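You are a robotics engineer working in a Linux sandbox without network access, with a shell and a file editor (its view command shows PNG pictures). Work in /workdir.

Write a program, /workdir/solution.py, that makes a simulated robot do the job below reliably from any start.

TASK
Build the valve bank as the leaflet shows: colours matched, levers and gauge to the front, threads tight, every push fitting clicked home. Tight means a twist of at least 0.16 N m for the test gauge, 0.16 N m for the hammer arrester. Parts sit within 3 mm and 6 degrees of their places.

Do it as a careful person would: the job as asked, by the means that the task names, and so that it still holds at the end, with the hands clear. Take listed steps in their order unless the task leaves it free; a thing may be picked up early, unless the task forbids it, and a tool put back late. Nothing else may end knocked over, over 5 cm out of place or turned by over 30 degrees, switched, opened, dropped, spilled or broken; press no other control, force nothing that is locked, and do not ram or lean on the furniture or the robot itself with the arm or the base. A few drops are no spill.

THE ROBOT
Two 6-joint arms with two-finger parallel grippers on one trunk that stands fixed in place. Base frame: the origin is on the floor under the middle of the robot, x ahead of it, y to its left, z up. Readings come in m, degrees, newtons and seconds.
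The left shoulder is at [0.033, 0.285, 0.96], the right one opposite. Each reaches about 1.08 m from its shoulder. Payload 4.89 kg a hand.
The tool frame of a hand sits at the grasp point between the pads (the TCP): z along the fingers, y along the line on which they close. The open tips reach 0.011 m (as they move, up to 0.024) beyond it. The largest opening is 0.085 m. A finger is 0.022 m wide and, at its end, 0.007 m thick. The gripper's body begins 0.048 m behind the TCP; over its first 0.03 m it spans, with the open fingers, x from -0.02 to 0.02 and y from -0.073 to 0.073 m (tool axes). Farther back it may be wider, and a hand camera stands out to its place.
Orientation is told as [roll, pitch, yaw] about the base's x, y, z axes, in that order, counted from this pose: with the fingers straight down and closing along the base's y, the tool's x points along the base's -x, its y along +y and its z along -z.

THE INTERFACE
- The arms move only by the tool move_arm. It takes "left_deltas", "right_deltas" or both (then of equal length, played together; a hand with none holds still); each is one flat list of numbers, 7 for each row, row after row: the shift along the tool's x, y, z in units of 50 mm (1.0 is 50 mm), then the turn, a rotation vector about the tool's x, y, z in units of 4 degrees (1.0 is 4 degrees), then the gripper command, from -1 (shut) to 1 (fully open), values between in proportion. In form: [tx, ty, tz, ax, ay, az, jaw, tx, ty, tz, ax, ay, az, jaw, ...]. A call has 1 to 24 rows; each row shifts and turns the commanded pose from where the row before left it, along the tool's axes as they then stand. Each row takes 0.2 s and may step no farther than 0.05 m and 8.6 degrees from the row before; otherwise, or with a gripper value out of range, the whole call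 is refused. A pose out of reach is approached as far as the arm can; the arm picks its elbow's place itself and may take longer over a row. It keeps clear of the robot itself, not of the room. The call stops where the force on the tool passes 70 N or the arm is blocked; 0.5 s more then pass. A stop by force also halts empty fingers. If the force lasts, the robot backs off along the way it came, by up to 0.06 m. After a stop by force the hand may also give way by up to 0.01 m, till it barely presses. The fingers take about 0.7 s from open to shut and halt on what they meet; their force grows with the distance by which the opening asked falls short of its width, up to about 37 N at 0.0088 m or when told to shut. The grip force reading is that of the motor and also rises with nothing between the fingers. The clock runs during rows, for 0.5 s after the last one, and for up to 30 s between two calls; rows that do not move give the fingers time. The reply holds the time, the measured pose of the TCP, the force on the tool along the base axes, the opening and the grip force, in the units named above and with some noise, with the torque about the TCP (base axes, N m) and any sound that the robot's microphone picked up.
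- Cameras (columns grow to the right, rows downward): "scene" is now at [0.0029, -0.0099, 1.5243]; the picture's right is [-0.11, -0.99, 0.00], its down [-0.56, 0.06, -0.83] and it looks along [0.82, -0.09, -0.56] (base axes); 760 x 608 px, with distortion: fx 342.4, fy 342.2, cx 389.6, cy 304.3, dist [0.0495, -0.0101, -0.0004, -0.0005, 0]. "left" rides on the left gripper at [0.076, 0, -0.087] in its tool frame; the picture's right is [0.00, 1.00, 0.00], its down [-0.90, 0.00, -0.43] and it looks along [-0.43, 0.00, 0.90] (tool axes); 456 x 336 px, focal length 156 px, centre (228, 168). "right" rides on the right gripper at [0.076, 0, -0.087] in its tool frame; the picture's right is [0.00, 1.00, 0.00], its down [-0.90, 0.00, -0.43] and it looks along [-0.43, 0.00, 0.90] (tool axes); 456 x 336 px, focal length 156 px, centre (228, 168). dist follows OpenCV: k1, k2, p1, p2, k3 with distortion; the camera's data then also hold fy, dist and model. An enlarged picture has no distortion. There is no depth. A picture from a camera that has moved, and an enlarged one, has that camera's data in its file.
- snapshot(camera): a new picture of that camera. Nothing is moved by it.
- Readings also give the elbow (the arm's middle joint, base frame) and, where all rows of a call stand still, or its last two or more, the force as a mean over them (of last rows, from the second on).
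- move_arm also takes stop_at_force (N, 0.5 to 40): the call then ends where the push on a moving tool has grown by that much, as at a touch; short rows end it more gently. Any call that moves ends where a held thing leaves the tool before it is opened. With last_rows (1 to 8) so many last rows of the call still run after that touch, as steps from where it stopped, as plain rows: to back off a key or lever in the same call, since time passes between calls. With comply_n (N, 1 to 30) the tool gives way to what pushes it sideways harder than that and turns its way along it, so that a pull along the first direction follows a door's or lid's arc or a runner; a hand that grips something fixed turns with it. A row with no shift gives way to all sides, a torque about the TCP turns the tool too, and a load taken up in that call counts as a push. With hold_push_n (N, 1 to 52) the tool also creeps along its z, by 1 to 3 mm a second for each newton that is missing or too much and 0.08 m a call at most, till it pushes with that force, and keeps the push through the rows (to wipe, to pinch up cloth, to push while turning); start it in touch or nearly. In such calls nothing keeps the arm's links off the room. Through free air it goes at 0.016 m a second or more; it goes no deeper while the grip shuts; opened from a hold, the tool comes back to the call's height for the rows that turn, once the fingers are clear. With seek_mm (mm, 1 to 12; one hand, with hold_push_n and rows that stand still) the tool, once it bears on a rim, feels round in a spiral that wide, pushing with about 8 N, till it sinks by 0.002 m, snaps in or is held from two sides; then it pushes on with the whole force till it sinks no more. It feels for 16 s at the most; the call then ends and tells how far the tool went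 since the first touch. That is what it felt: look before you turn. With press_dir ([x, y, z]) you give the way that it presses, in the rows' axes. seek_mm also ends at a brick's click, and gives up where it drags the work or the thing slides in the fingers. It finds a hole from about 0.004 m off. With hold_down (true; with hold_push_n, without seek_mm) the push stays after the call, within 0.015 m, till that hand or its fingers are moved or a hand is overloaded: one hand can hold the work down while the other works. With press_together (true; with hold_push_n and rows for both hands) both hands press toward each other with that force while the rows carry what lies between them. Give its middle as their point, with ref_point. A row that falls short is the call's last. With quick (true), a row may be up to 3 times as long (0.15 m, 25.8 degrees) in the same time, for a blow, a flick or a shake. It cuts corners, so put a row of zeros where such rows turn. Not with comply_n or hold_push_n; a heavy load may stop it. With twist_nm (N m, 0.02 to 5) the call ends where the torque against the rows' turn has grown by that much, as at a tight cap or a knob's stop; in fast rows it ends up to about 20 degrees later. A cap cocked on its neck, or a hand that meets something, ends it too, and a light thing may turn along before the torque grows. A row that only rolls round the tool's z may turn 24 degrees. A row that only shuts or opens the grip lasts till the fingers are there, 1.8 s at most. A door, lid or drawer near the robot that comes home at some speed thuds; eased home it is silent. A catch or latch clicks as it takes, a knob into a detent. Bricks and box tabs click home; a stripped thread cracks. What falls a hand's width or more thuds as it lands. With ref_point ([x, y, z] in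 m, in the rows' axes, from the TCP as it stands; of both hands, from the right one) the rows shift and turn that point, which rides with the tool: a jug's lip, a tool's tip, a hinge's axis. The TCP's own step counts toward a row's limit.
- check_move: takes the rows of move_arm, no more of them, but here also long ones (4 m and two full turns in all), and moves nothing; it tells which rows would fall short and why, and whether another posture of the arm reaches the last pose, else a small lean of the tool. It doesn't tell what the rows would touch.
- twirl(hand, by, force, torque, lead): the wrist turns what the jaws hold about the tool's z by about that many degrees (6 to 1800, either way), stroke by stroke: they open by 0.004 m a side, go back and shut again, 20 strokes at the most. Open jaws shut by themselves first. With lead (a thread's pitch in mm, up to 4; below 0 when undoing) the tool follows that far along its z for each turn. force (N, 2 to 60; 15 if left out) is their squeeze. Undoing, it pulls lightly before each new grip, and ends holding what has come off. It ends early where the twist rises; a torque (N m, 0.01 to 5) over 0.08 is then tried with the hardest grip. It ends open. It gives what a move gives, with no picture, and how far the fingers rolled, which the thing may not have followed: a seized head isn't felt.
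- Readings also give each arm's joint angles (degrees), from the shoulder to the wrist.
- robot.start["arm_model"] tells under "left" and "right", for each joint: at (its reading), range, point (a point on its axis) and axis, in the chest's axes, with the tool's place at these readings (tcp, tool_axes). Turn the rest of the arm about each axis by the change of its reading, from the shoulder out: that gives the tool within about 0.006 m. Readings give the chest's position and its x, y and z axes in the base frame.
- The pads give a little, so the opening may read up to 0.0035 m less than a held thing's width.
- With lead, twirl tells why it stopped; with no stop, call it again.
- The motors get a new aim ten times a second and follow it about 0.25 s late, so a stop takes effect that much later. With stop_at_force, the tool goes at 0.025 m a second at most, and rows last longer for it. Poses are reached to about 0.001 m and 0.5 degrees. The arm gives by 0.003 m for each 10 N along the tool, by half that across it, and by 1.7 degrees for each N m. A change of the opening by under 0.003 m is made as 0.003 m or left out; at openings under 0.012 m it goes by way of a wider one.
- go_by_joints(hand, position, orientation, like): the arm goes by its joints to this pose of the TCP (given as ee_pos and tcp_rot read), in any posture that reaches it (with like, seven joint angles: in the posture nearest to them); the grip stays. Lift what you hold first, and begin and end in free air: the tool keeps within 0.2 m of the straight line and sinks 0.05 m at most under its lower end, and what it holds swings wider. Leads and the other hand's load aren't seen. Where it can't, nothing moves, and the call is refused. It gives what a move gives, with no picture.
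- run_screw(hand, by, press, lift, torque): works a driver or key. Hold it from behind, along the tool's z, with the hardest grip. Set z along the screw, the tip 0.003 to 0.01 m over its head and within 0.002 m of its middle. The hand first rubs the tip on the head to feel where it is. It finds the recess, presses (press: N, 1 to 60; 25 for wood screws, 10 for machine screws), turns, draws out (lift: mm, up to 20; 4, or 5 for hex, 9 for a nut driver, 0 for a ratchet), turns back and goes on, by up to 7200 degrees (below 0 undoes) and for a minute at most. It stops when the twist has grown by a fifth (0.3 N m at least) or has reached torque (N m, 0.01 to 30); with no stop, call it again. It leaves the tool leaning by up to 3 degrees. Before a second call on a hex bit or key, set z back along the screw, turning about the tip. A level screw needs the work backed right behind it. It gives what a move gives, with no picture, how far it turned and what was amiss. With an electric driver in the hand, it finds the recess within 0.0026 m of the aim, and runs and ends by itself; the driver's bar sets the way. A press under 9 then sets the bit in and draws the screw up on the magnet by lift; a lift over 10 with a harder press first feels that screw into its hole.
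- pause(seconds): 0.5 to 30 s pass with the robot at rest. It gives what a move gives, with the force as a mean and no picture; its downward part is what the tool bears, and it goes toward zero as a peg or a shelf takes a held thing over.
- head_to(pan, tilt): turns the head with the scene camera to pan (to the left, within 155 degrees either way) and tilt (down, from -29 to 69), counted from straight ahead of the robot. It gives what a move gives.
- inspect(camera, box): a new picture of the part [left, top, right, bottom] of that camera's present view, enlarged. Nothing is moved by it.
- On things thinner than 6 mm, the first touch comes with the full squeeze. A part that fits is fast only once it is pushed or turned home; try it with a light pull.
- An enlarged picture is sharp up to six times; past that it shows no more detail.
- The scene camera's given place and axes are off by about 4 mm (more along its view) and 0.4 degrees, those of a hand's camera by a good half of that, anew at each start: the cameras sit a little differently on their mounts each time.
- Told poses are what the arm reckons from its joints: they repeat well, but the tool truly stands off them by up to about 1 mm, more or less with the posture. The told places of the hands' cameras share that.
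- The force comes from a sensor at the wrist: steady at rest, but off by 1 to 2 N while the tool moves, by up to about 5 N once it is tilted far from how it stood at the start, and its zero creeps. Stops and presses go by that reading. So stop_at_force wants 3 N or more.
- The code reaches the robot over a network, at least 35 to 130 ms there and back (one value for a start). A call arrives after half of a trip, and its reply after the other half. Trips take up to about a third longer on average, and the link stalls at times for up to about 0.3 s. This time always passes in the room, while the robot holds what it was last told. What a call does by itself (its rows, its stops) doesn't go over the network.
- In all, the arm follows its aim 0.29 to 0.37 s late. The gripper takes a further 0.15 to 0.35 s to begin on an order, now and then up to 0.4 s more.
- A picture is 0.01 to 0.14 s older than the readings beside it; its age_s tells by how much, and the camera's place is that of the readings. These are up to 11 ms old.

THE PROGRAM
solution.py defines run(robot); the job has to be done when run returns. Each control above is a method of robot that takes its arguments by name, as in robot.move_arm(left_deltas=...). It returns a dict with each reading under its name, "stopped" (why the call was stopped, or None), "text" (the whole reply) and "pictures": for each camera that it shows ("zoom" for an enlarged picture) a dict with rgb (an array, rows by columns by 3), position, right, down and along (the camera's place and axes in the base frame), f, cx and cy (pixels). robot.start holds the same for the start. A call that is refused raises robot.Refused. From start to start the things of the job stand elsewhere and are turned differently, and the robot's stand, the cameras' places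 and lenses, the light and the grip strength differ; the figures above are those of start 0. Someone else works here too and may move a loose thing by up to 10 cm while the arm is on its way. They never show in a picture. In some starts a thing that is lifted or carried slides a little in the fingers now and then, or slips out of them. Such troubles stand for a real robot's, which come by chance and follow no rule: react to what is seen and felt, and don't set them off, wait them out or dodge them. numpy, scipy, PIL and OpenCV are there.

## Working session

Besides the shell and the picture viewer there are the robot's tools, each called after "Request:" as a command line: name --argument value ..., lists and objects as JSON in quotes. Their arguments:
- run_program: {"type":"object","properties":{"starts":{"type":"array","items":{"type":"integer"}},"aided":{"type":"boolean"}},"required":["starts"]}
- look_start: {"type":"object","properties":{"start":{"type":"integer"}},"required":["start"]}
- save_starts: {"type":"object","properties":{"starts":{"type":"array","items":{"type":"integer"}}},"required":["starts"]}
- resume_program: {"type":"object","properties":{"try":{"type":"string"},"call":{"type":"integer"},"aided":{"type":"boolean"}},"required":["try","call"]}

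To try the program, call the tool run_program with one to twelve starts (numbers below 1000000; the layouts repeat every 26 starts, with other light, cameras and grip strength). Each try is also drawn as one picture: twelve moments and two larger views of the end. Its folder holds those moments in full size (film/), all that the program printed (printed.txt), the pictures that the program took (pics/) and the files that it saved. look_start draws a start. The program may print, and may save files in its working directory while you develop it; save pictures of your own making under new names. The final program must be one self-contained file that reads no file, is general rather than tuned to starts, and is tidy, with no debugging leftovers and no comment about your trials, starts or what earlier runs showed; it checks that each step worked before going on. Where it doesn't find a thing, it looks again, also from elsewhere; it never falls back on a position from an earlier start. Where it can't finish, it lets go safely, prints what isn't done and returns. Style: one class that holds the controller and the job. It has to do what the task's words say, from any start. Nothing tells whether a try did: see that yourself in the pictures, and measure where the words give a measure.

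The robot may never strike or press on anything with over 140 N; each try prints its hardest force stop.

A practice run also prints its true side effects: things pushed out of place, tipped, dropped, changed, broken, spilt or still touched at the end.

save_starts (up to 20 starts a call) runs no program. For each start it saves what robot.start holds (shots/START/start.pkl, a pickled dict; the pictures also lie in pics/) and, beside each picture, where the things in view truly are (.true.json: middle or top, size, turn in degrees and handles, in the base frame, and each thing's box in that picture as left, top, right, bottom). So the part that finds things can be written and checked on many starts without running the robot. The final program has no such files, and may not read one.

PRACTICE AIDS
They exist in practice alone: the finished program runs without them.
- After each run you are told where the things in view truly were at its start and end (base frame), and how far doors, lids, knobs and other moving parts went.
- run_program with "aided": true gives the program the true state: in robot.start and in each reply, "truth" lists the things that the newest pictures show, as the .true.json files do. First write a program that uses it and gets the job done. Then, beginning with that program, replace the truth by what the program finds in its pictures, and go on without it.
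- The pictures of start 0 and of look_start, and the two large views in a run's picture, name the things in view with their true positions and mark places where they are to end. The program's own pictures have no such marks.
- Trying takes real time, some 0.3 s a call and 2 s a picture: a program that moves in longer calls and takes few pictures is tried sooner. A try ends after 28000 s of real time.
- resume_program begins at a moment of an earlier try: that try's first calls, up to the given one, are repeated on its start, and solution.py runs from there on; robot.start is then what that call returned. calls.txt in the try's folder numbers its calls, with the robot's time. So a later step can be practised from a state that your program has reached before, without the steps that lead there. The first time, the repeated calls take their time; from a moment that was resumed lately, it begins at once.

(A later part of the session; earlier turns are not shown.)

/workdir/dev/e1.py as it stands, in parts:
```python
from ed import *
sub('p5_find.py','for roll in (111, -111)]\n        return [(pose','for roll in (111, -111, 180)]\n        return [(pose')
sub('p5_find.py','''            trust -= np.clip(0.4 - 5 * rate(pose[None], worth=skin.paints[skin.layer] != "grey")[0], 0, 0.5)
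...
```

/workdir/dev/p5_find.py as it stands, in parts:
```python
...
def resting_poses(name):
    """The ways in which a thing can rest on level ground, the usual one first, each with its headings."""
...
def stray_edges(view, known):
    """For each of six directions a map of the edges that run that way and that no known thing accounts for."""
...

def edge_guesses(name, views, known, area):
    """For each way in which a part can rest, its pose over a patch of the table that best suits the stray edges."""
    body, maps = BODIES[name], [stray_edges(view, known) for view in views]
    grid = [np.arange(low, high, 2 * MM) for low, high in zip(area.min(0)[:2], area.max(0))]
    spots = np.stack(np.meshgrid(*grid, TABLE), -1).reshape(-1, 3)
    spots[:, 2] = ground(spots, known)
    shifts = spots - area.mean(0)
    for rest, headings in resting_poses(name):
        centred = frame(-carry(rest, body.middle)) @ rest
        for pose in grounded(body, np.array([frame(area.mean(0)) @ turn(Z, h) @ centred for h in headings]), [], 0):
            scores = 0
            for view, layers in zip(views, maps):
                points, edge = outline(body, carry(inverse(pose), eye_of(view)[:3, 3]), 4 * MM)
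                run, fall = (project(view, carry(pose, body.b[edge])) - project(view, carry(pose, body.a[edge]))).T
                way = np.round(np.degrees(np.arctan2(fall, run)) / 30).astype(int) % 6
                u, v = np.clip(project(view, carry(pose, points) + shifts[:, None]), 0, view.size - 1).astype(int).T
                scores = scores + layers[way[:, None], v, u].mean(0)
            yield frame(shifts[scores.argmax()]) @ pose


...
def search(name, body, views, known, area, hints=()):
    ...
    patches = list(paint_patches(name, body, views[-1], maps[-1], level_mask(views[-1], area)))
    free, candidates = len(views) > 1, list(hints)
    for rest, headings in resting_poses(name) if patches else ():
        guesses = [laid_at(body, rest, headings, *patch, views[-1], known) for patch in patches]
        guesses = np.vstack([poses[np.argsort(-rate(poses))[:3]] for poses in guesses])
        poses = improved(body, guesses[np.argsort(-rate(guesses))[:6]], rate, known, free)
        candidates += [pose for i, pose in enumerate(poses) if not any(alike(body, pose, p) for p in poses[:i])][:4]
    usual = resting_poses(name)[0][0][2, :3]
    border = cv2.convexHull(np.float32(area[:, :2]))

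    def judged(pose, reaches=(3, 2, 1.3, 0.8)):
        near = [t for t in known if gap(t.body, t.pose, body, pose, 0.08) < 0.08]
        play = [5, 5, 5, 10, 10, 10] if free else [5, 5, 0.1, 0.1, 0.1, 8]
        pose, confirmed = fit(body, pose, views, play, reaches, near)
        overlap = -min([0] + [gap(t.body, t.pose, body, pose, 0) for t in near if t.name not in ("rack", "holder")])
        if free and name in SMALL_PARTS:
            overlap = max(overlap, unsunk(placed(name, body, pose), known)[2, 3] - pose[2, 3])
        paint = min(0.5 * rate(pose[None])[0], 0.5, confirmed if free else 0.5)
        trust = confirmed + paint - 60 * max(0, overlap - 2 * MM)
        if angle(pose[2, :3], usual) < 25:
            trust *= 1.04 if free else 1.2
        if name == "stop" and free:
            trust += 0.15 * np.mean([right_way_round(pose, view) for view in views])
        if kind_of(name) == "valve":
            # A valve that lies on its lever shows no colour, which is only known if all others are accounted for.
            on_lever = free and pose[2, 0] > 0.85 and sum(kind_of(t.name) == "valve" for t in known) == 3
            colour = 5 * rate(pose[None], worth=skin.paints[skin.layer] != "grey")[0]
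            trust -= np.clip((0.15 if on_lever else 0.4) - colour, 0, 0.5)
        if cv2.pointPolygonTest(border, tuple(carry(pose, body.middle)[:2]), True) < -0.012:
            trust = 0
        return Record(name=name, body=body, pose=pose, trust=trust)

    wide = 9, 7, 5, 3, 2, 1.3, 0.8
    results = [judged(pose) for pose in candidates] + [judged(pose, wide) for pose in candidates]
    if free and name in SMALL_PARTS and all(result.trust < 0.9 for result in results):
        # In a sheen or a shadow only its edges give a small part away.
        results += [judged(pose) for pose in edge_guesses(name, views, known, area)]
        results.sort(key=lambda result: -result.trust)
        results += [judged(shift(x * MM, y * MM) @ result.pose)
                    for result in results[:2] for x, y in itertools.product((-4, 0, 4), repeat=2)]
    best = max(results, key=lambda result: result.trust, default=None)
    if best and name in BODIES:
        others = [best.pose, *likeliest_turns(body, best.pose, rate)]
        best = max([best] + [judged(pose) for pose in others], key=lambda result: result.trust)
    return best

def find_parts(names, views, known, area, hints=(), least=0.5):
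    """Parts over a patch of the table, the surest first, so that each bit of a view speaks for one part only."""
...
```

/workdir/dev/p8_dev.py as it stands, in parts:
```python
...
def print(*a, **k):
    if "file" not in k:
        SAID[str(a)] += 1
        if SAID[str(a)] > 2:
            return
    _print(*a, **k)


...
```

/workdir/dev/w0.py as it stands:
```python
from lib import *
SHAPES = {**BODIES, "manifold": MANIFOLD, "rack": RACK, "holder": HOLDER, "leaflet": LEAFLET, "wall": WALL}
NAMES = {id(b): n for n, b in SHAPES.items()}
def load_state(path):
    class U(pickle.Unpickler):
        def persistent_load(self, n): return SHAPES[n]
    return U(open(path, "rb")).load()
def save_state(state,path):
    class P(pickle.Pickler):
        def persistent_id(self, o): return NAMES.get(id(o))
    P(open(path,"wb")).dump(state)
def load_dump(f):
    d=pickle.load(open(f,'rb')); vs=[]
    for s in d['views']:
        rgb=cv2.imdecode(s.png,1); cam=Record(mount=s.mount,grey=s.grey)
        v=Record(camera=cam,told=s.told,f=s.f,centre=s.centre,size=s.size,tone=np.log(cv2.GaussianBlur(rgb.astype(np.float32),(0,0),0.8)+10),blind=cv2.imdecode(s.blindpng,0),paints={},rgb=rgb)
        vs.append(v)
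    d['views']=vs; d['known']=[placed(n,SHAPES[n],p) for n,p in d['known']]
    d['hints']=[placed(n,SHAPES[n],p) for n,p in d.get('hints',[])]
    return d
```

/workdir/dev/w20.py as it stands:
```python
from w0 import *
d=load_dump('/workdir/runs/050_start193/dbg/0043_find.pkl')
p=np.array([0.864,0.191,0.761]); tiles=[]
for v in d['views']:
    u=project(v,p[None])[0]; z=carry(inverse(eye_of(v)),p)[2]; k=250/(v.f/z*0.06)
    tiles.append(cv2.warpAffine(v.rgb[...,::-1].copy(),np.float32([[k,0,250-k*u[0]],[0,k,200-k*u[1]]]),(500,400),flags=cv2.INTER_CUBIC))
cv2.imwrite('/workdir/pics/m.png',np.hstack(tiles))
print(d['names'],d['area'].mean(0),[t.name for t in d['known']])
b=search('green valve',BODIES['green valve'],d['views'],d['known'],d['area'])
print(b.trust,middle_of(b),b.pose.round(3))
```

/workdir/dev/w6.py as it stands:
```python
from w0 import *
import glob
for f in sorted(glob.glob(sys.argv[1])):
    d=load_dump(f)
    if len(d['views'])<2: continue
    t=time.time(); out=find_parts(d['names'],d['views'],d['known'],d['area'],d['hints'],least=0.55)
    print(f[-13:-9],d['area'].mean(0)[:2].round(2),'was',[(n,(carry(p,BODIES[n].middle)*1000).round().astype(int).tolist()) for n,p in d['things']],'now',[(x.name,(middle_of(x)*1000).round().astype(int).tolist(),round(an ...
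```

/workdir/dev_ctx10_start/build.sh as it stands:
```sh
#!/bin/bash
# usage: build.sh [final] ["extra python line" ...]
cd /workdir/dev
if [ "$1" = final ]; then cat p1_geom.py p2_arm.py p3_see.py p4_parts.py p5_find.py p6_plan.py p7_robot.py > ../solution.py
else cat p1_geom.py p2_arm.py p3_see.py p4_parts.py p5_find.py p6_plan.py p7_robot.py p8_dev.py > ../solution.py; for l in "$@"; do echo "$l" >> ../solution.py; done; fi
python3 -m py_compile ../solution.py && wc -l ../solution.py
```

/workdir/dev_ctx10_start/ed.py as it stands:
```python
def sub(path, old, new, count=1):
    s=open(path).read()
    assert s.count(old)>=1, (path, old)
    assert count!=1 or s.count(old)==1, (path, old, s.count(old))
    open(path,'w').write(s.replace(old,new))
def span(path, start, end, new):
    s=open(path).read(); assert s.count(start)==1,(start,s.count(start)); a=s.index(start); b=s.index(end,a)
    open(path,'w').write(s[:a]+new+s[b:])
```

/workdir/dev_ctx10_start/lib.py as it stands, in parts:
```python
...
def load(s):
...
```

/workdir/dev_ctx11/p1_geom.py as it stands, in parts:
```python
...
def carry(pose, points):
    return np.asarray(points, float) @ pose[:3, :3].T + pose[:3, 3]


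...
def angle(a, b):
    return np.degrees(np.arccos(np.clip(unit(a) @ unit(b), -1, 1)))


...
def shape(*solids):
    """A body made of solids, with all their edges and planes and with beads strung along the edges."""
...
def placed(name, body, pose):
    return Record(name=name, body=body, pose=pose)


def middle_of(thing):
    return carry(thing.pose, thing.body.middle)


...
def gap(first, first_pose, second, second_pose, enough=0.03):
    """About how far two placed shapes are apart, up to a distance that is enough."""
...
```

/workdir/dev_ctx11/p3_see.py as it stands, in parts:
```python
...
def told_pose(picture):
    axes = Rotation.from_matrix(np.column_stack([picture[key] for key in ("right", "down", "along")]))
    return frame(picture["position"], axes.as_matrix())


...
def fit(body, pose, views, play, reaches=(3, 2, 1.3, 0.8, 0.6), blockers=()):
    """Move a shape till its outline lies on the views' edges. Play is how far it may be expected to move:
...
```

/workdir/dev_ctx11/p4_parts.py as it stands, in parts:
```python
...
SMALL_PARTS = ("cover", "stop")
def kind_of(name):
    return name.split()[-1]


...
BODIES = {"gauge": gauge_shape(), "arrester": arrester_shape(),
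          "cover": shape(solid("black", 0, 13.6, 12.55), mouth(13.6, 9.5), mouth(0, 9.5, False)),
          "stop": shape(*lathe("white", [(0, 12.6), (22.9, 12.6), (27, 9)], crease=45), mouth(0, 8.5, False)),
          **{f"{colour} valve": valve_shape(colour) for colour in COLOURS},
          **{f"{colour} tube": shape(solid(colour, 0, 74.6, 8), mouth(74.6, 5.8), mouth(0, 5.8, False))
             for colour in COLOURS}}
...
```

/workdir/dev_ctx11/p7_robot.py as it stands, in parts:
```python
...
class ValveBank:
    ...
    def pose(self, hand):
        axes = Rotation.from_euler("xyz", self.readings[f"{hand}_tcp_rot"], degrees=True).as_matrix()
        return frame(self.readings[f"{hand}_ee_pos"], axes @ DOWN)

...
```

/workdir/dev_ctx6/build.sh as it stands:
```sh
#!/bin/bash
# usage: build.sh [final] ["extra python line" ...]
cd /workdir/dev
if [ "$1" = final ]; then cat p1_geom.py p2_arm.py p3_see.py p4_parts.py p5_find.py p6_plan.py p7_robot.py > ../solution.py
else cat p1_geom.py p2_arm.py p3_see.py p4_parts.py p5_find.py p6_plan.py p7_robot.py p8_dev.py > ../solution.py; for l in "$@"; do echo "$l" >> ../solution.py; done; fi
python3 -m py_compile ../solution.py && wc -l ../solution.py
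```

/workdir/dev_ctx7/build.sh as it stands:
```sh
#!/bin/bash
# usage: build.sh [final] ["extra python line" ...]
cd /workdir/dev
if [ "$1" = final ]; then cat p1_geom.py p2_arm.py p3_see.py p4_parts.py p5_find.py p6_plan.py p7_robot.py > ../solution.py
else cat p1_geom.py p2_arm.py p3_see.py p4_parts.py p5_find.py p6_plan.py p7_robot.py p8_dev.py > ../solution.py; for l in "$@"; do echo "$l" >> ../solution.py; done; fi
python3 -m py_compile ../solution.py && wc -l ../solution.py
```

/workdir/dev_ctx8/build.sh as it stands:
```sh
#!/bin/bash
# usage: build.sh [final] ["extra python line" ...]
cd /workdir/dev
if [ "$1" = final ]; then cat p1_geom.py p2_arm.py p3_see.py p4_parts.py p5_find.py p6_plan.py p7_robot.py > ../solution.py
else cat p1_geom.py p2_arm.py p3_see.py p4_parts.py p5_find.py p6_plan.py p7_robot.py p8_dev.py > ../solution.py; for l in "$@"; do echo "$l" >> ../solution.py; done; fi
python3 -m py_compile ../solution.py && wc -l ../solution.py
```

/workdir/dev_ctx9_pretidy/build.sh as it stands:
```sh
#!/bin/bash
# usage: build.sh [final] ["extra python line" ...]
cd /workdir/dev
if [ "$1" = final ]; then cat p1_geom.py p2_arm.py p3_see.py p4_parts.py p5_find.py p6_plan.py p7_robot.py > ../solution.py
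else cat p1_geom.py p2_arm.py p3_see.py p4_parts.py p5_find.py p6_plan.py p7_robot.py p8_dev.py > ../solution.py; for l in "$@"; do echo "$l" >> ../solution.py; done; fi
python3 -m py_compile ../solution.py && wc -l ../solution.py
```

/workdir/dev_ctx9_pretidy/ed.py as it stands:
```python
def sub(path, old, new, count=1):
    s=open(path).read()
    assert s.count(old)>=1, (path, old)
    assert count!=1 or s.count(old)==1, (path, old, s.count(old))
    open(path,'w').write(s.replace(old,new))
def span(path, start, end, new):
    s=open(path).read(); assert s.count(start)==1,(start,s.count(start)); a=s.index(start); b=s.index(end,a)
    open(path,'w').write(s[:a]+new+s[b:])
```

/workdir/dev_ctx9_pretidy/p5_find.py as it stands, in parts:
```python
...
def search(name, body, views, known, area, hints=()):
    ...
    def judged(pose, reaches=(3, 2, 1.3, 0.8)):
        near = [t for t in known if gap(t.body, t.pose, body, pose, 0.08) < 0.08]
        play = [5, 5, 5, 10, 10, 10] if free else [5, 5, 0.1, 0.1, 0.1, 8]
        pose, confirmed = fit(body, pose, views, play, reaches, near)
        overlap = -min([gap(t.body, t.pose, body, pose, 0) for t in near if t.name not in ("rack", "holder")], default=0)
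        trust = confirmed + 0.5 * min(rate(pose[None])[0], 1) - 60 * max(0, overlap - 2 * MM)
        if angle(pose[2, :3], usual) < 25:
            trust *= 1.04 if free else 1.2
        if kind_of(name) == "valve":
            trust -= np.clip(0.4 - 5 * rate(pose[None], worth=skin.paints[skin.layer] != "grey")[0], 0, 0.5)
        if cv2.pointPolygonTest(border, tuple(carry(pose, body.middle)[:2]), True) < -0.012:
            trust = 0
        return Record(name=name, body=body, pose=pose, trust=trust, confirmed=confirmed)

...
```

View /workdir/pics/m.png

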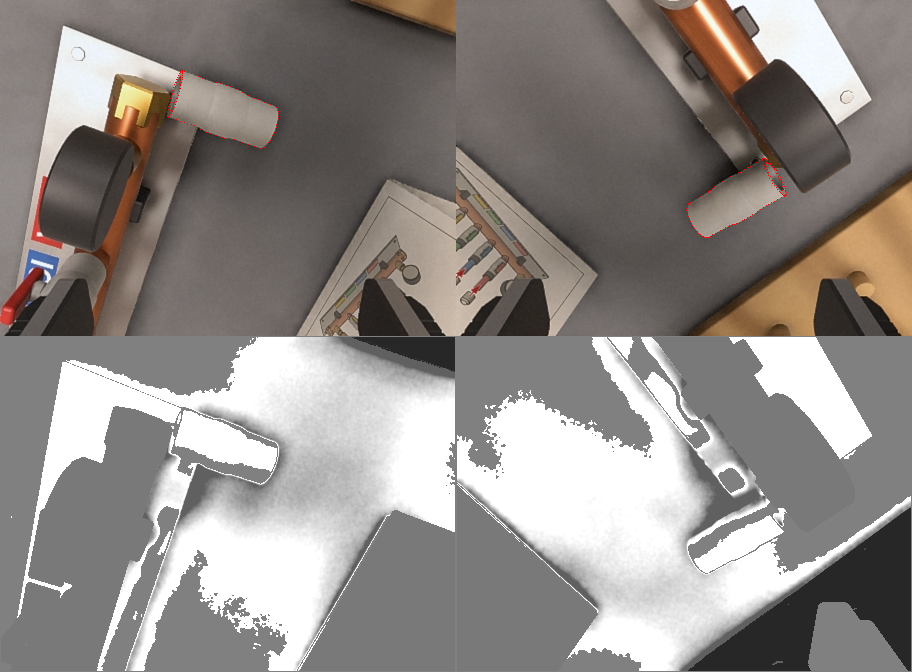

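```bash
cd /workdir/dev && cat > e2.py <<'E'
from ed import *
sub('p5_find.py','''            # A valve that lies on its lever shows no colour, which is only known if all others are accounted for.
            on_lever = free and pose[2, 0] > 0.85 and sum(kind_of(t.name) == "valve" for t in known) == 3
            colour = 5 * rate(pose[None], worth=skin.paints[skin.layer] != "grey")[0]
            trust -= np.clip((0.15 if on_lever else 0.4) - colour, 0, 0.5)
''','''            # A valve that lies on its lever shows no colour, so it can only be told by the others being known.
            colour = 5 * rate(pose[None], worth=skin.paints[skin.layer] != "grey")[0]
            trust -= np.clip((0.1 if free and last_valve and pose[2, 0] > 0.85 else 0.4) - colour, 0, 0.5)
''')
sub('p5_find.py','''    border = cv2.convexHull(np.float32(area[:, :2]))
''','''    border = cv2.convexHull(np.float32(area[:, :2]))
    last_valve = kind_of(name) == "valve" and sum(kind_of(t.name) == "valve" for t in known) == 3
''')
sub('p5_find.py','''    if free and name in SMALL_PARTS and all(result.trust < 0.9 for result in results):
        # In a sheen or a shadow only its edges give a small part away.
''','''    if free and (name in SMALL_PARTS or last_valve) and all(result.trust < 0.9 for result in results):
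        # In a sheen or a shadow only its edges give a colourless part away.
''')
sub('p5_find.py','return Record(name=name, body=body, pose=pose, trust=trust)','return Record(name=name, body=body, pose=pose, trust=trust, confirmed=confirmed)')
E
python3 e2.py && time ./py w20.py && time ./py w6.py '/workdir/runs/050_start193/dbg/*_find.pkl' 2>&1 | cut -c1-200
```

```text
['green valve'] [0.8801 0.1571 0.74  ] ['manifold', 'wall', 'rack', 'holder', 'leaflet', 'gauge', 'arrester', 'red valve', 'blue valve', 'yellow valve', 'cover', 'cover', 'cover', 'blue tube', 'stop', 'stop', 'stop', 'stop', 'red tube', 'yellow tube', 'green tube', 'cover']
0.93294505090446 [0.8647 0.1913 0.7616] [[ 0.207 -0.019  0.978  0.838]
 [-0.017 -1.    -0.016  0.192]
 [ 0.978 -0.014 -0.207  0.772]
 [ 0.     0.     0.     1.   ]]
Still running in the background as job /tmp/bash_jobs.1000/637d9a87a9d4 (pid 14391).
real	0m21.811s
user	0m20.029s
sys	0m1.772s
```

```bash
tail -n +5 /tmp/bash_jobs.1000/637d9a87a9d4/stdout
```

```text
 [ 0.     0.     0.     1.   ]]
0027 [0.88 0.32] was [('yellow tube', [898, 408, 791]), ('red tube', [828, 404, 792])] now [('yellow tube', [898, 408, 791], 0, 1.05), ('red tube', [828, 404, 792], 2, 0.83)] 25
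0031 [0.88 0.49] was [('red tube', [828, 398, 792]), ('yellow tube', [897, 408, 791])] now [('red tube', [828, 398, 792], 2, 1.19), ('yellow tube', [897, 408, 791], 0, 1.05)] 46
0035 [0.72 0.32] was [('green tube', [758, 396, 792]), ('cover', [710, 394, 762])] now [('green tube', [758, 396, 792], 0, 1.1), ('cover', [710, 394, 762], 101, 0.75)] 41
0039 [1.04 0.32] was [] now [] 20
0043 [0.88 0.16] was [] now [('green valve', [865, 191, 762], 102, 0.93)] 21
0047 [0.72 0.49] was [('green tube', [757, 397, 792])] now [('green tube', [757, 397, 792], 0, 1.01), ('cover', [709, 392, 761], 101, 0.58)] 36
0051 [1.04 0.49] was [('blue tube', [968, 414, 792])] now [('blue tube', [968, 414, 792], 1, 1.03)] 34
0055 [0.72 0.16] was [] now [] 17
0059 [1.04 0.16] was [] now [] 18
0064 [ 0.88 -0.01] was [] now [] 21
0068 [ 0.72 -0.01] was [('stop', [664, -81, 754]), ('stop', [723, -30, 754])] now [('stop', [664, -81, 754], 0, 1.22), ('stop', [723, -30, 754], 0, 1.18)] 60
0072 [ 1.04 -0.01] was [] now [] 21
0076 [ 0.88 -0.18] was [] now [] 22
0080 [ 0.72 -0.18] was [('stop', [665, -81, 754])] now [('stop', [665, -81, 754], 1, 0.8)] 22
0084 [ 1.04 -0.18] was [] now [] 20
0088 [ 0.88 -0.34] was [('cover', [798, -334, 747])] now [('cover', [798, -334, 747], 1, 1.36)] 20
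0092 [ 0.72 -0.34] was [('cover', [739, -328, 747]), ('cover', [798, -335, 747])] now [('cover', [739, -328, 747], 0, 1.46), ('cover', [798, -335, 747], 0, 1.42)] 19
0096 [ 1.04 -0.34] was [('stop', [996, -321, 754])] now [('stop', [996, -321, 754], 0, 1.18)] 41
0100 [ 0.88 -0.51] was [('stop', [946, -443, 754])] now [('stop', [946, -443, 754], 0, 1.19)] 38
0104 [ 0.72 -0.51] was [('cover', [666, -524, 747])] now [('cover', [666, -524, 747], 1, 1.42)] 33
0108 [ 1.04 -0.51] was [('stop', [946, -443, 754])] now [('stop', [946, -443, 754], 0, 1.22)] 36
```

```bash
cd /workdir/dev && cat > e3.py <<'E'
from ed import *
sub('p5_find.py','''def edge_guesses(name, views, known, area):
    """For each way in which a part can rest, its pose over a patch of the table that best suits the stray edges."""
    body, maps = BODIES[name], [stray_edges(view, known) for view in views]
''','''def edge_guesses(body, rests, views, known, area):
    """For some ways in which a part can rest, its poses over a patch of the table that best suit the stray edges."""
    maps = [stray_edges(view, known) for view in views]
''')
sub('p5_find.py','''    for rest, headings in resting_poses(name):
        centred''','''    for rest, headings in rests:
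        centred''')
sub('p5_find.py','''        results += [judged(pose) for pose in edge_guesses(name, views, known, area)]
''','''        rests = resting_poses(name)[-1 if last_valve else 0:]
        results += [judged(pose) for pose in edge_guesses(body, rests, views, known, area)]
''')
E
python3 e3.py; cat > w22.py <<'E'
from w0 import *
import glob
rows=[]
for f in sorted(sum([glob.glob(a) for a in sys.argv[1:]],[])):
    raw=pickle.load(open(f,'rb'))
    if len(raw['views'])<2 or not any(n=='cover' for n,_ in raw['things']): continue
    d=load_dump(f)
    was=[placed(k,BODIES[k],p) for k,p in d['things']]
    for t in was:
        if t.name!='cover': continue
        near=d['known']+[x for x in was if x is not t]
        near=[x for x in near if gap(x.body,x.pose,t.body,t.pose,0.08)<0.08]
        q,c=fit(t.body,t.pose,d['views'],[5,5,5,10,10,10],(3,2,1.3,0.8),near)
        rows.append((round(float(c),2),f[14:27],f[-13:-9],(middle_of(t)*1000).round().astype(int).tolist(),round(angle(t.pose[:3,2],Z))))
rows.sort(); print(len(rows)); 
for r in rows[:22]: print(r)
print(np.percentile([r[0] for r in rows],[5,10,25,50]))
E
time ./py w22.py '/workdir/runs/0[234][0-9]_start*/dbg/*_find.pkl'
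```

```text
452
(0.33, '027_start116/', '0816', [753, -92, 751], 63)
(0.34, '027_start116/', '1032', [753, -90, 751], 64)
(0.35, '027_start116/', '0844', [807, -228, 755], 83)
(0.35, '027_start116/', '0984', [754, -92, 749], 64)
(0.35, '027_start116/', '1128', [753, -92, 751], 63)
(0.37, '027_start116/', '0727', [753, -94, 751], 65)
(0.37, '027_start116/', '1156', [809, -228, 755], 83)
(0.43, '027_start116/', '1080', [754, -92, 749], 64)
(0.47, '027_start116/', '0768', [754, -96, 750], 64)
(0.64, '027_start114/', '0482', [694, -419, 747], 1)
(0.65, '027_start106/', '0507', [715, -312, 743], 1)
(0.65, '027_start114/', '0482', [682, -358, 747], 1)
(0.65, '034_start128/', '0115', [784, -376, 750], 14)
(0.66, '047_start172/', '0690', [917, 23, 753], 91)
(0.69, '047_start172/', '0774', [1009, 15, 753], 90)
(0.7, '047_start172/', '0744', [1009, 15, 752], 90)
(0.7, '047_start172/', '0754', [1009, 15, 753], 90)
(0.7, '047_start172/', '0769', [1009, 15, 753], 90)
(0.71, '024_start1/db', '0445', [701, -79, 747], 1)
(0.71, '027_start114/', '0526', [919, -241, 747], 1)
(0.72, '030_start125/', '0595', [648, -337, 747], 1)
(0.72, '047_start172/', '0695', [916, 23, 753], 90)
[0.72 0.78 0.81 0.86]
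real	0m15.868s
user	0m9.128s
sys	0m0.871s
```

```bash
cd /workdir/dev && cat > e4.py <<'E'
from ed import *
sub('p5_find.py','''        if cv2.pointPolygonTest(border, tuple(carry(pose, body.middle)[:2]), True) < -0.012:
            trust = 0
        return Record(name=name, body=body, pose=pose, trust=trust, confirmed=confirmed)
''','''        mere_shadow = free and name == "cover" and confirmed < 0.53
        if mere_shadow or cv2.pointPolygonTest(border, tuple(carry(pose, body.middle)[:2]), True) < -0.012:
            trust = 0
        return Record(name=name, body=body, pose=pose, trust=trust)
''')
E
python3 e4.py && time ./py w6.py '/workdir/runs/050_start193/dbg/004[37]_find.pkl' && ./py w6.py '/workdir/runs/050_start193/dbg/0035_find.pkl'; grep -n "REBUILD\|ONLY" p8_dev.py | head -20; ./build.sh 'REBUILD="xxxx.x"' 'ONLY="tube"'
```

```text
0043 [0.88 0.16] was [] now [('green valve', [865, 191, 762], 102, 0.93)] 6
0047 [0.72 0.49] was [('green tube', [757, 397, 792])] now [('green tube', [757, 397, 792], 0, 1.01), ('cover', [710, 389, 760], 101, 0.69)] 13
0035 [0.72 0.32] was [('green tube', [758, 396, 792]), ('cover', [710, 394, 762])] now [('green tube', [758, 396, 792], 0, 1.1)] 14
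3:# ================================================================ DEV ONLY
7:ONLY = None
295:    if ONLY and kind_of(seat.name) == ONLY:
315:        if "REBUILD" in globals():
323:            for s, c in zip(sum(B.steps, []), REBUILD):
2423 ../solution.py
real	0m19.526s
user	0m18.317s
sys	0m1.200s
```

Request:
resume_program --try "049_start193" --call 332

```text
start 193: the program ran to its end; ended at 848 s after 116 calls; force stops 0; side effects: none; picture: runs/051_start193/film.png
truly, at the start (base frame, m): collet cover middle [0.799, -0.335, 0.747], turned -8.0 degrees; collet cover middle [0.667, -0.525, 0.747], turned 93.0 degrees; collet cover middle [0.739, -0.328, 0.747], turned -45.0 degrees; collet cover middle [0.924, -0.113, 0.747], turned -54.0 degrees; red handled valve middle [0.9, 0.308, 0.782], turned -85.0 degrees; red line tube middle [0.827, 0.402, 0.791], turned -85.0 degrees; end stop middle [0.997, -0.322, 0.753], turned 114.0 degrees; blue handled valve middle [0.755, 0.27, 0.766], turned 8.0 degrees; blue line tube middle [0.967, 0.414, 0.791], turned -85.0 degrees; end stop middle [0.724, -0.031, 0.753], turned 56.0 degrees; green handled valve middle [0.97, 0.314, 0.782], turned -85.0 degrees; green line tube middle [0.758, 0.396, 0.791], turned -85.0 degrees; end stop middle [0.947, -0.443, 0.753], turned -163.0 degrees; yellow handled valve middle [0.831, 0.302, 0.782], turned -85.0 degrees; yellow line tube middle [0.897, 0.408, 0.791], turned -85.0 degrees; end stop middle [0.665, -0.082, 0.753], turned -178.0 degrees
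truly, at the end (base frame, m): collet cover middle [0.799, -0.335, 0.747], turned -8.0 degrees; collet cover middle [0.667, -0.525, 0.747], turned 93.0 degrees; collet cover middle [0.739, -0.328, 0.747], turned -45.0 degrees; red handled valve middle [0.815, 0.08, 0.822], turned -90.0 degrees; red line tube middle [0.827, 0.402, 0.791], turned -85.0 degrees; end stop middle [0.997, -0.322, 0.753], turned 114.0 degrees; blue handled valve middle [0.815, 0.02, 0.822], turned -90.0 degrees; blue line tube middle [0.967, 0.414, 0.791], turned -85.0 degrees; end stop middle [0.724, -0.031, 0.753], turned 56.0 degrees; green handled valve middle [0.814, -0.04, 0.822], turned -90.0 degrees; green line tube middle [0.758, 0.396, 0.791], turned -85.0 degrees; end stop middle [0.947, -0.443, 0.753], turned -163.0 degrees; yellow handled valve middle [0.815, -0.1, 0.822], turned -90.0 degrees; yellow line tube middle [0.897, 0.408, 0.791], turned -85.0 degrees; end stop middle [0.665, -0.082, 0.753], turned -178.0 degrees; test gauge middle [0.82, 0.152, 0.822], turned -90.0 degrees
True [ 0.82 -0.01  0.74]
calls 112 clock 847.9 real 280
```

```bash
cd /workdir/runs/049_start200 && ls | head -20; head -c 600 calls.txt; echo; grep -n -i "thud\|left the tool\|heard" calls.txt | cut -c1-200 | head -20; wc -l calls.txt; ls pics | sed -n 1,400p | grep png | awk -F_ '{printf "%s ",$1}' | cut -c1-600
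```

```text
calls.txt
film
film.png
pics
printed.txt
solution.py
1 2.5 s move_arm
2 5.3 s move_arm
3 6.5 s head_to
4 6.5 s snapshot
5 6.7 s inspect
6 6.8 s inspect
7 6.9 s inspect
8 7.0 s inspect
9 13.0 s move_arm
10 13.1 s inspect
11 13.2 s inspect
12 17.3 s move_arm
13 17.4 s inspect
14 17.5 s inspect
15 21.6 s move_arm
16 21.7 s inspect
17 21.8 s inspect
18 45.3 s move_arm
19 49.7 s move_arm
20 58.1 s move_arm
21 58.2 s inspect
22 63.6 s move_arm
23 63.7 s inspect
24 68.2 s move_arm
25 68.3 s inspect
26 69.5 s move_arm
27 71.6 s move_arm
28 73.8 s move_arm
29 75.5 s move_arm
30 81.5 s move_arm
31 83.8 s move_arm
32 85.1 s move_arm
33 86.4 s move_arm
34 9
1684 calls.txt
000 000 000 005 006 007 008 009 012 013 015 016 019 020 026 029 031 047 049 052 061 062 067 068 079 080 1000 1002 1004 1006 1008 1010 1012 1014 1018 1020 1022 1024 1026 1028 1030 1032 1034 1036 1038 1040 1042 1044 1046 1049 1051 1053 1055 1057 1061 1063 1065 1067 1069 1072 1074 1076 1078 1080 1082 1084 1086 1088 1090 1092 1094 1096 1098 1100 1103 1105 1107 1109 1111 1113 1115 1117 1119 1121 1123 1125 1127 1129 1131 1133 1135 1137 1139 1141 1143 1145 1147 1150 1152 1154 1156 1158 1160 1162 1164 1166 1168 1170 1172 1174 1176 1178 1180 1182 1184 1186 1188 1190 1192 1195 1197 1199 1201 1203 1205 1
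```

```bash
cd /workdir/dev && sed -n 1,75p p8_dev.py; ./build.sh 'ONLY="valve"'
```

```text
# ================================================================ DEV ONLY
import os, pickle, time, traceback
np.set_printoptions(precision=2, suppress=True, linewidth=200)
RESUME = None
ONLY = None
LOG = open("log.txt", "w")
B = None


def log(*a):
    print(f"[{B.robot.n:4d} {B.readings['clock']:6.1f}]", "  " * DEPTH[0], *a, file=LOG, flush=True)


DEPTH = [0]
SAID = Counter()
_print = print


def print(*a, **k):
    if "file" not in k:
        SAID[str(a)] += 1
        if SAID[str(a)] > 2:
            return
    _print(*a, **k)


class Tap:
    def __init__(self, robot, n=0):
        self.r, self.n, self.start, self.Refused = robot, n, robot.start, robot.Refused

    def __getattr__(self, name):
        def f(**k):
            self.n += 1
            out = getattr(self.r, name)(**k)
            if out.get("stopped") or out.get("heard"):
                log("!!", str(out.get("stopped"))[:110], "| heard", out.get("heard"))
            return out
        return f


def brief(x):
    if isinstance(x, np.ndarray) and x.shape == (4, 4):
        return f"@{np.round(x[:3, 3] * 1000, 1).tolist()} z{np.round(x[:3, 2], 2).tolist()}"
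    if isinstance(x, np.ndarray):
        return str(np.round(x, 3).tolist())
    if isinstance(x, Record):
        if hasattr(x, "name"):
            return x.name + (f"@{np.round(middle_of(x) * 1000).astype(int).tolist()}t{angle(x.pose[:3, 2], Z):.0f}" if hasattr(x, "pose") else "") + (f" tr{x.trust:.2f}" if hasattr(x, "trust") else "")
        if hasattr(x, "hand"):
            return f"<{x.hand} w{x.grasp.width * 1000:.0f} c{x.cost:.1f}" + (f" lean{angle(x.tool[:3, 2], -Z):.0f} roll{posture(x.hand, x.tool).roll:.0f} op{getattr(x, 'opening', 0) * 1000:.0f}" if hasattr(x, "tool") else "") + ">"
        return "R"
    if isinstance(x, list):
        return "[" + ", ".join(map(brief, x)) + "]"
    return str(x)[:40]


def err(a, b):
    return f"d{(b[:3, 3] - a[:3, 3]) * 1000} r{a[:3, :3] @ rotation_between(a, b)}"


def traced(name):
    f = getattr(ValveBank, name)

    def g(self, *a, **k):
        log(name, *map(brief, a))
        DEPTH[0] += 1
        try:
            return f(self, *a, **k)
        except Trouble as t:
            if not hasattr(t, "told"):
                t.told = log("TROUBLE", t)
            raise
        finally:
2422 ../solution.py
```

Request:
run_program --starts '[200]'

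```text
start 200: the program ran to its end; ended at 470 s after 236 calls; force stops 0; side effects: none; picture: runs/052_start200/film.png
truly, at the start (base frame, m): collet cover middle [0.639, -0.451, 0.747], turned 112.0 degrees; collet cover middle [0.898, -0.237, 0.747], turned -153.0 degrees; collet cover middle [0.988, -0.038, 0.747], turned 22.0 degrees; collet cover middle [0.683, -0.223, 0.747], turned -175.0 degrees; red handled valve middle [0.871, 0.287, 0.782], turned -104.0 degrees; red line tube middle [0.833, 0.4, 0.791], turned -104.0 degrees; end stop middle [0.931, -0.473, 0.753], turned -50.0 degrees; blue handled valve middle [0.735, 0.322, 0.782], turned -104.0 degrees; blue line tube middle [0.968, 0.365, 0.791], turned -104.0 degrees; end stop middle [0.677, -0.115, 0.753], turned 101.0 degrees; green handled valve middle [0.939, 0.27, 0.782], turned -104.0 degrees; green line tube middle [0.765, 0.418, 0.791], turned -104.0 degrees; end stop middle [0.762, -0.531, 0.753], turned 133.0 degrees; yellow handled valve middle [0.803, 0.305, 0.782], turned -104.0 degrees; yellow line tube middle [0.901, 0.383, 0.791], turned -104.0 degrees; end stop middle [0.75, -0.447, 0.753], turned 177.0 degrees
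truly, at the end (base frame, m): collet cover middle [0.639, -0.451, 0.747], turned 112.0 degrees; collet cover middle [0.898, -0.237, 0.747], turned -153.0 degrees; collet cover middle [0.681, -0.009, 0.747], turned 26.0 degrees; collet cover middle [0.683, -0.223, 0.747], turned -175.0 degrees; red handled valve middle [0.871, 0.287, 0.782], turned -104.0 degrees; red line tube middle [0.833, 0.4, 0.791], turned -104.0 degrees; end stop middle [0.931, -0.473, 0.753], turned -50.0 degrees; blue handled valve middle [0.735, 0.322, 0.782], turned -104.0 degrees; blue line tube middle [0.968, 0.365, 0.791], turned -104.0 degrees; end stop middle [0.677, -0.115, 0.753], turned 101.0 degrees; green handled valve middle [0.939, 0.27, 0.782], turned -104.0 degrees; green line tube middle [0.765, 0.418, 0.791], turned -104.0 degrees; yellow handled valve middle [0.803, 0.305, 0.782], turned -104.0 degrees; yellow line tube middle [0.901, 0.383, 0.791], turned -104.0 degrees; end stop middle [0.75, -0.447, 0.753], turned 177.0 degrees; test gauge middle [0.82, 0.152, 0.822], turned -90.0 degrees
calls 236 clock 470.0 real 481
```

```bash
cd /workdir/runs/052_start200 && cat printed.txt; grep -n "!!\|TROUBLE\| pick \|put_aside\|hand_over\| mount " log.txt | cut -c1-220 | head -60
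```

```text
calls 236 clock 470.0 real 481
9:[  23   59.5]      pick <right w25 c1.9 lean30 roll3 op43> cover@[988, -39, 747]t0 tr1.38
14:[  29   70.4]      put_aside right
15:[  31   76.1]        !! stopped in row 3 (right hand): the force on the tool changed by as much as was asked; the commanded pose now l | heard None
22:[  38   97.8]    pick <right w50 c0.1 lean0 roll-49 op68> gauge@[789, -264, 764]t90 tr1.19
28:[  44  111.8]  hand_over <left w22 c9.3>
31:[  48  121.1]  hand_over <left w22 c9.3>
37:[  60  145.5]  mount <left w22 c0.3 lean0 roll100 op40> gauge@[820, 152, 823]t0
42:[  66  156.6]    !! stopped in row 4 (left hand): the force on the tool changed by as much as was asked; the commanded pose now li | heard None
77:[  98  232.2]      !! stopped in row 21 (left hand): the torque grew by the amount asked; the commanded pose is now the measured one | heard None
105:[ 124  270.8]    pick <right w27 c0.2 lean5 roll-75 op45> arrester@[671, -501, 753]t90 tr1.23
111:[ 130  289.9]  hand_over <left w27 c10.3>
117:[ 140  310.9]  hand_over <right w27 c9.5>
123:[ 151  334.5]  mount <right w27 c0.1 lean0 roll-51 op45> arrester@[819, -172, 834]t0
128:[ 157  344.9]    !! stopped in row 4 (right hand): the force on the tool changed by as much as was asked; the commanded pose now l | heard None
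162:[ 188  416.6]      !! stopped in row 21 (right hand): the torque grew by the amount asked; the commanded pose is now the measured on | heard None
```

```bash
cd /workdir && grep -n pause runs/049_start200/calls.txt | head; sed -n 124,215p runs/049_start200/calls.txt | awk '{printf "%s:%s:%s ",$1,$2,substr($4,1,4)}'; cat > solution.py <<'E'
def run(robot):
    r = robot.pause(seconds=0.5)
    print(robot.start["text"][:200], robot.start.get("heard"))
    robot.inspect(camera="scene", box=[430, 250, 730, 490])
E
```

```text
129:129 295.8 s pause
152:152 337.1 s pause
515:515 953.2 s pause
124:286.6:move 125:287.8:move 126:289.9:move 127:292.1:move 128:293.7:move 129:295.8:paus 130:299.9:move 131:301.0:head 132:301.1:snap 133:301.2:insp 134:301.3:insp 135:301.4:insp 136:301.5:insp 137:306.4:move 138:306.4:insp 139:310.8:move 140:310.9:insp 141:313.4:move 142:313.5:insp 143:317.9:move 144:317.9:insp 145:325.5:move 146:325.7:insp 147:326.9:move 148:329.0:move 149:331.2:move 150:332.9:move 151:335.0:move 152:337.1:paus 153:341.2:move 154:342.3:head 155:342.4:snap 156:342.5:insp 157:342.6:insp 158:342.7:insp 159:342.8:insp 160:347.6:move 161:347.7:insp 162:352.1:move 163:352.2:insp 164:356.8:move 165:356.8:insp 166:361.4:move 167:361.5:insp 168:371.6:move 169:371.6:insp 170:372.8:move 171:374.9:move 172:377.1:move 173:378.8:move 174:384.8:move 175:386.1:move 176:390.9:move 177:391.0:insp 178:391.1:insp 179:392.9:move 180:395.0:move 181:396.5:move 182:397.8:move 183:399.4:move 184:405.0:move 185:405.9:move 186:409.5:move 187:414.3:move 188:414.4:insp 189:414.5:insp 190:416.2:move 191:418.3:move 192:419.6:move 193:421.0:move 194:422.3:move 195:427.1:move 196:430.7:move 197:430.8:insp 198:430.9:insp 199:432.7:move 200:434.3:move 201:439.4:move 202:441.4:move 203:444.1:move 204:445.2:move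 205:446.4:move 206:447.5:move 207:449.0:move 208:454.2:move 209:456.0:move 210:458.6:move 211:459.7:move 212:460.8:move 213:462.4:move 214:467.5:move 215:469.5:move 
```

Request:
resume_program --try "049_start200" --call 153

```text
start 200: the program ran to its end; ended at 342 s after 2 calls; force stops 0; side effects: mf cover0 on the floor; picture: runs/053_start200/film.png
truly, at the start (base frame, m): collet cover middle [0.639, -0.451, 0.747], turned 112.0 degrees; collet cover middle [0.898, -0.237, 0.747], turned -153.0 degrees; collet cover middle [0.988, -0.038, 0.747], turned 22.0 degrees; collet cover middle [0.683, -0.223, 0.747], turned -175.0 degrees; red handled valve middle [0.871, 0.287, 0.782], turned -104.0 degrees; red line tube middle [0.833, 0.4, 0.791], turned -104.0 degrees; end stop middle [0.931, -0.473, 0.753], turned -50.0 degrees; blue handled valve middle [0.735, 0.322, 0.782], turned -104.0 degrees; blue line tube middle [0.968, 0.365, 0.791], turned -104.0 degrees; end stop middle [0.677, -0.115, 0.753], turned 101.0 degrees; green handled valve middle [0.939, 0.27, 0.782], turned -104.0 degrees; green line tube middle [0.765, 0.418, 0.791], turned -104.0 degrees; end stop middle [0.762, -0.531, 0.753], turned 133.0 degrees; yellow handled valve middle [0.803, 0.305, 0.782], turned -104.0 degrees; yellow line tube middle [0.901, 0.383, 0.791], turned -104.0 degrees; end stop middle [0.75, -0.447, 0.753], turned 177.0 degrees
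truly, at the end (base frame, m): collet cover middle [0.898, -0.237, 0.747], turned -153.0 degrees; collet cover middle [0.681, 0.02, 0.747], turned 36.0 degrees; collet cover middle [0.683, -0.223, 0.747], turned -175.0 degrees; red handled valve middle [0.871, 0.287, 0.782], turned -104.0 degrees; red line tube middle [0.833, 0.4, 0.791], turned -104.0 degrees; end stop middle [0.931, -0.473, 0.753], turned -50.0 degrees; blue handled valve middle [0.735, 0.322, 0.782], turned -104.0 degrees; blue line tube middle [0.968, 0.365, 0.791], turned -104.0 degrees; end stop middle [0.677, -0.115, 0.753], turned 101.0 degrees; green handled valve middle [0.939, 0.27, 0.782], turned -104.0 degrees; green line tube middle [0.765, 0.418, 0.791], turned -104.0 degrees; end stop middle [0.762, -0.531, 0.753], turned 133.0 degrees; yellow handled valve middle [0.803, 0.305, 0.782], turned -104.0 degrees; yellow line tube middle [0.901, 0.383, 0.791], turned -104.0 degrees; end stop middle [0.75, -0.447, 0.753], turned 177.0 degrees; test gauge middle [0.82, 0.152, 0.822], turned -90.0 degrees
clock: 341.2
left_ee_pos: [0.4494, 0.4089, 1.2999]
left_tcp_rot: [0.0, 0.0, -0.2]
left_force: [0.9, -0.2, 0.4]
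left_mean force: [0.58, -0.41, 0.54]
left_moment: [0.04, 0.13, 0.01]
left_gripper_width:  None
```

```bash
cd /workdir/runs/049_start200 && cat > /tmp/v.py <<'E'
import glob,json,cv2,numpy as np
p=np.array([0.66,-0.47,0.75]); tiles=[]
for n in (117,119,121,123,135,136,138,140,142,144,146,158,159,161,163):
    for f in glob.glob(f'pics/{n:03d}_zoom.json'):
        c=json.load(open(f)); q=p-np.array(c['position']); z=q@c['along']
        u=c['cx']+c['f']*(q@c['right'])/z; v=c['cy']+c['f']*(q@c['down'])/z
        im=cv2.imread(f[:-4]+'png')
        if not(0<u<im.shape[1] and 0<v<im.shape[0]): continue
        k=150/(c['f']/z*0.1); t=cv2.warpAffine(im,np.float32([[k,0,150-k*u],[0,k,120-k*v]]),(300,240),flags=cv2.INTER_CUBIC)
        cv2.putText(t,str(n),(4,16),0,0.6,(0,0,255),1,cv2.LINE_AA); tiles.append(t)
while len(tiles)%4: tiles.append(np.zeros_like(tiles[0]))
cv2.imwrite('/workdir/pics/m.png',np.vstack([np.hstack(tiles[i:i+4]) for i in range(0,len(tiles),4)]))
E
python3 /tmp/v.py
```

```text
(no output)
```

View /workdir/pics/m.png

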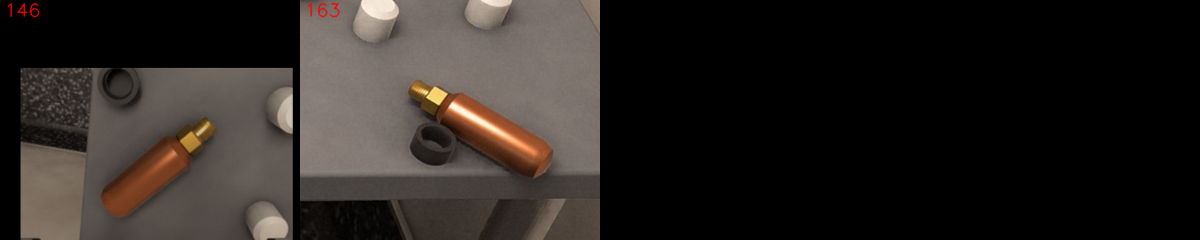

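Request:
resume_program --try "049_start200" --call 150

```text
start 200: the program ran to its end; ended at 334 s after 2 calls; force stops 0; side effects: mf arrester is still touched; picture: runs/054_start200/film.png
truly, at the start (base frame, m): collet cover middle [0.639, -0.451, 0.747], turned 112.0 degrees; collet cover middle [0.898, -0.237, 0.747], turned -153.0 degrees; collet cover middle [0.988, -0.038, 0.747], turned 22.0 degrees; collet cover middle [0.683, -0.223, 0.747], turned -175.0 degrees; red handled valve middle [0.871, 0.287, 0.782], turned -104.0 degrees; red line tube middle [0.833, 0.4, 0.791], turned -104.0 degrees; end stop middle [0.931, -0.473, 0.753], turned -50.0 degrees; blue handled valve middle [0.735, 0.322, 0.782], turned -104.0 degrees; blue line tube middle [0.968, 0.365, 0.791], turned -104.0 degrees; end stop middle [0.677, -0.115, 0.753], turned 101.0 degrees; green handled valve middle [0.939, 0.27, 0.782], turned -104.0 degrees; green line tube middle [0.765, 0.418, 0.791], turned -104.0 degrees; end stop middle [0.762, -0.531, 0.753], turned 133.0 degrees; yellow handled valve middle [0.803, 0.305, 0.782], turned -104.0 degrees; yellow line tube middle [0.901, 0.383, 0.791], turned -104.0 degrees; end stop middle [0.75, -0.447, 0.753], turned 177.0 degrees
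truly, at the end (base frame, m): collet cover middle [0.639, -0.451, 0.747], turned 112.0 degrees; collet cover middle [0.898, -0.237, 0.747], turned -153.0 degrees; collet cover middle [0.681, 0.02, 0.747], turned 36.0 degrees; collet cover middle [0.683, -0.223, 0.747], turned -175.0 degrees; red handled valve middle [0.871, 0.287, 0.782], turned -104.0 degrees; red line tube middle [0.833, 0.4, 0.791], turned -104.0 degrees; end stop middle [0.931, -0.473, 0.753], turned -50.0 degrees; blue handled valve middle [0.735, 0.322, 0.782], turned -104.0 degrees; blue line tube middle [0.968, 0.365, 0.791], turned -104.0 degrees; end stop middle [0.677, -0.115, 0.753], turned 101.0 degrees; green handled valve middle [0.939, 0.27, 0.782], turned -104.0 degrees; green line tube middle [0.765, 0.418, 0.791], turned -104.0 degrees; end stop middle [0.762, -0.531, 0.753], turned 133.0 degrees; yellow handled valve middle [0.803, 0.305, 0.782], turned -104.0 degrees; yellow line tube middle [0.901, 0.383, 0.791], turned -104.0 degrees; end stop middle [0.75, -0.447, 0.753], turned 177.0 degrees
clock: 332.9
left_ee_pos: [0.4496, 0.4088, 1.2999]
left_tcp_rot: [0.1, 0.0, -0.2]
left_force: [0.6, -0.8, 0.6]
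left_moment: [0.13, 0.07, 0.01]
left_gripper_width: 0.0853
left_finger_force: 0.1
left_jo None
```

```bash
cd /workdir/dev && ./build.sh final && cat > w23.py <<'E'
from w0 import *
import glob
n=0; lows=[]; files=sorted(glob.glob('/workdir/runs/0[234][0-9]_start*/dbg/*_find.pkl'))[int(sys.argv[1])::2]
up=0
for f in files:
    raw=pickle.load(open(f,'rb'))
    valves=[(k,p) for k,p in raw['things'] if kind_of(k)=='valve']
    if len(raw['views'])<2 or not valves or len(raw['names'])>4: continue
    if all(p[2,2]>0.9 for k,p in valves):
        up+=1
        if up%8: continue
    d=load_dump(f)
    out=find_parts(d['names'],d['views'],d['known'],d['area'],d['hints'],least=0.75)
    was=[placed(k,BODIES[k],p) for k,p in d['things']]
    n+=1
    def same(a,b): return a.name==b.name and np.linalg.norm(middle_of(a)-middle_of(b))<0.002 and (abs(a.pose[:3,2]@b.pose[:3,2]) if kind_of(a.name) in ('cover','tube') else a.pose[:3,2]@b.pose[:3,2])>0.95
    lost=[a for a in was if not any(same(a,b) for b in out)]; new=[b for b in out if not any(same(a,b) for a in was)]
    sh=lambda L:[(x.name,(middle_of(x)*1000).round().astype(int).tolist(),round(angle(x.pose[:3,2],Z)),round(x.pose[2,0],1),round(float(getattr(x,'trust',0)),2)) for x in L]
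    if lost or new: print(f[14:-9],'lost',sh(lost),'new',sh(new),flush=True)
print(n)
E
(timeout 560 ./py w23.py 0 > /tmp/a0.txt 2>&1 & timeout 560 ./py w23.py 1 > /tmp/a1.txt 2>&1; wait); cat /tmp/a0.txt /tmp/a1.txt | sed 's/np.float64//g' | cut -c1-260
```

```text
2070 ../solution.py
027_start3/dbg/0294 lost [] new [('red valve', [935, 96, 753], 88, (0.4), 0.82)]
035_start162/dbg/0571 lost [('red valve', [931, 255, 783], 2, (-0.0), 0.0)] new [('red valve', [931, 252, 783], 0, (-0.0), 0.8)]
035_start162/dbg/0609 lost [('green valve', [980, 246, 764], 81, (0.5), 0.0)] new [('green valve', [983, 246, 761], 99, (0.9), 0.93)]
035_start162/dbg/0854 lost [] new [('red valve', [933, 253, 782], 178, (0.0), 0.76)]
035_start162/dbg/0932 lost [('green valve', [972, 249, 769], 99, (0.3), 0.0)] new []
035_start162/dbg/1026 lost [('green valve', [981, 247, 763], 81, (0.5), 0.0)] new [('green valve', [983, 246, 761], 100, (0.9), 0.94)]
035_start162/dbg/1228 lost [('green valve', [975, 248, 764], 88, (0.5), 0.0)] new [('green valve', [976, 249, 763], 96, (0.5), 0.89)]
024_start3/dbg/0253 lost [('blue valve', [745, 160, 757], 109, (0.7), 0.0)] new [('blue valve', [744, 159, 759], 109, (0.4), 1.14)]
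035_start162/dbg/0691 lost [('green valve', [972, 249, 769], 79, (0.3), 0.0)] new []
035_start162/dbg/0850 lost [('green valve', [981, 247, 763], 81, (0.5), 0.0)] new [('green valve', [983, 246, 761], 100, (0.9), 0.93)]
035_start162/dbg/1128 lost [('green valve', [981, 246, 763], 100, (0.5), 0.0)] new [('green valve', [981, 247, 763], 80, (0.5), 0.92)]
035_start162/dbg/1234 lost [('green valve', [973, 248, 765], 83, (0.5), 0.0)] new [('green valve', [975, 248, 763], 87, (0.6), 0.91)]
```

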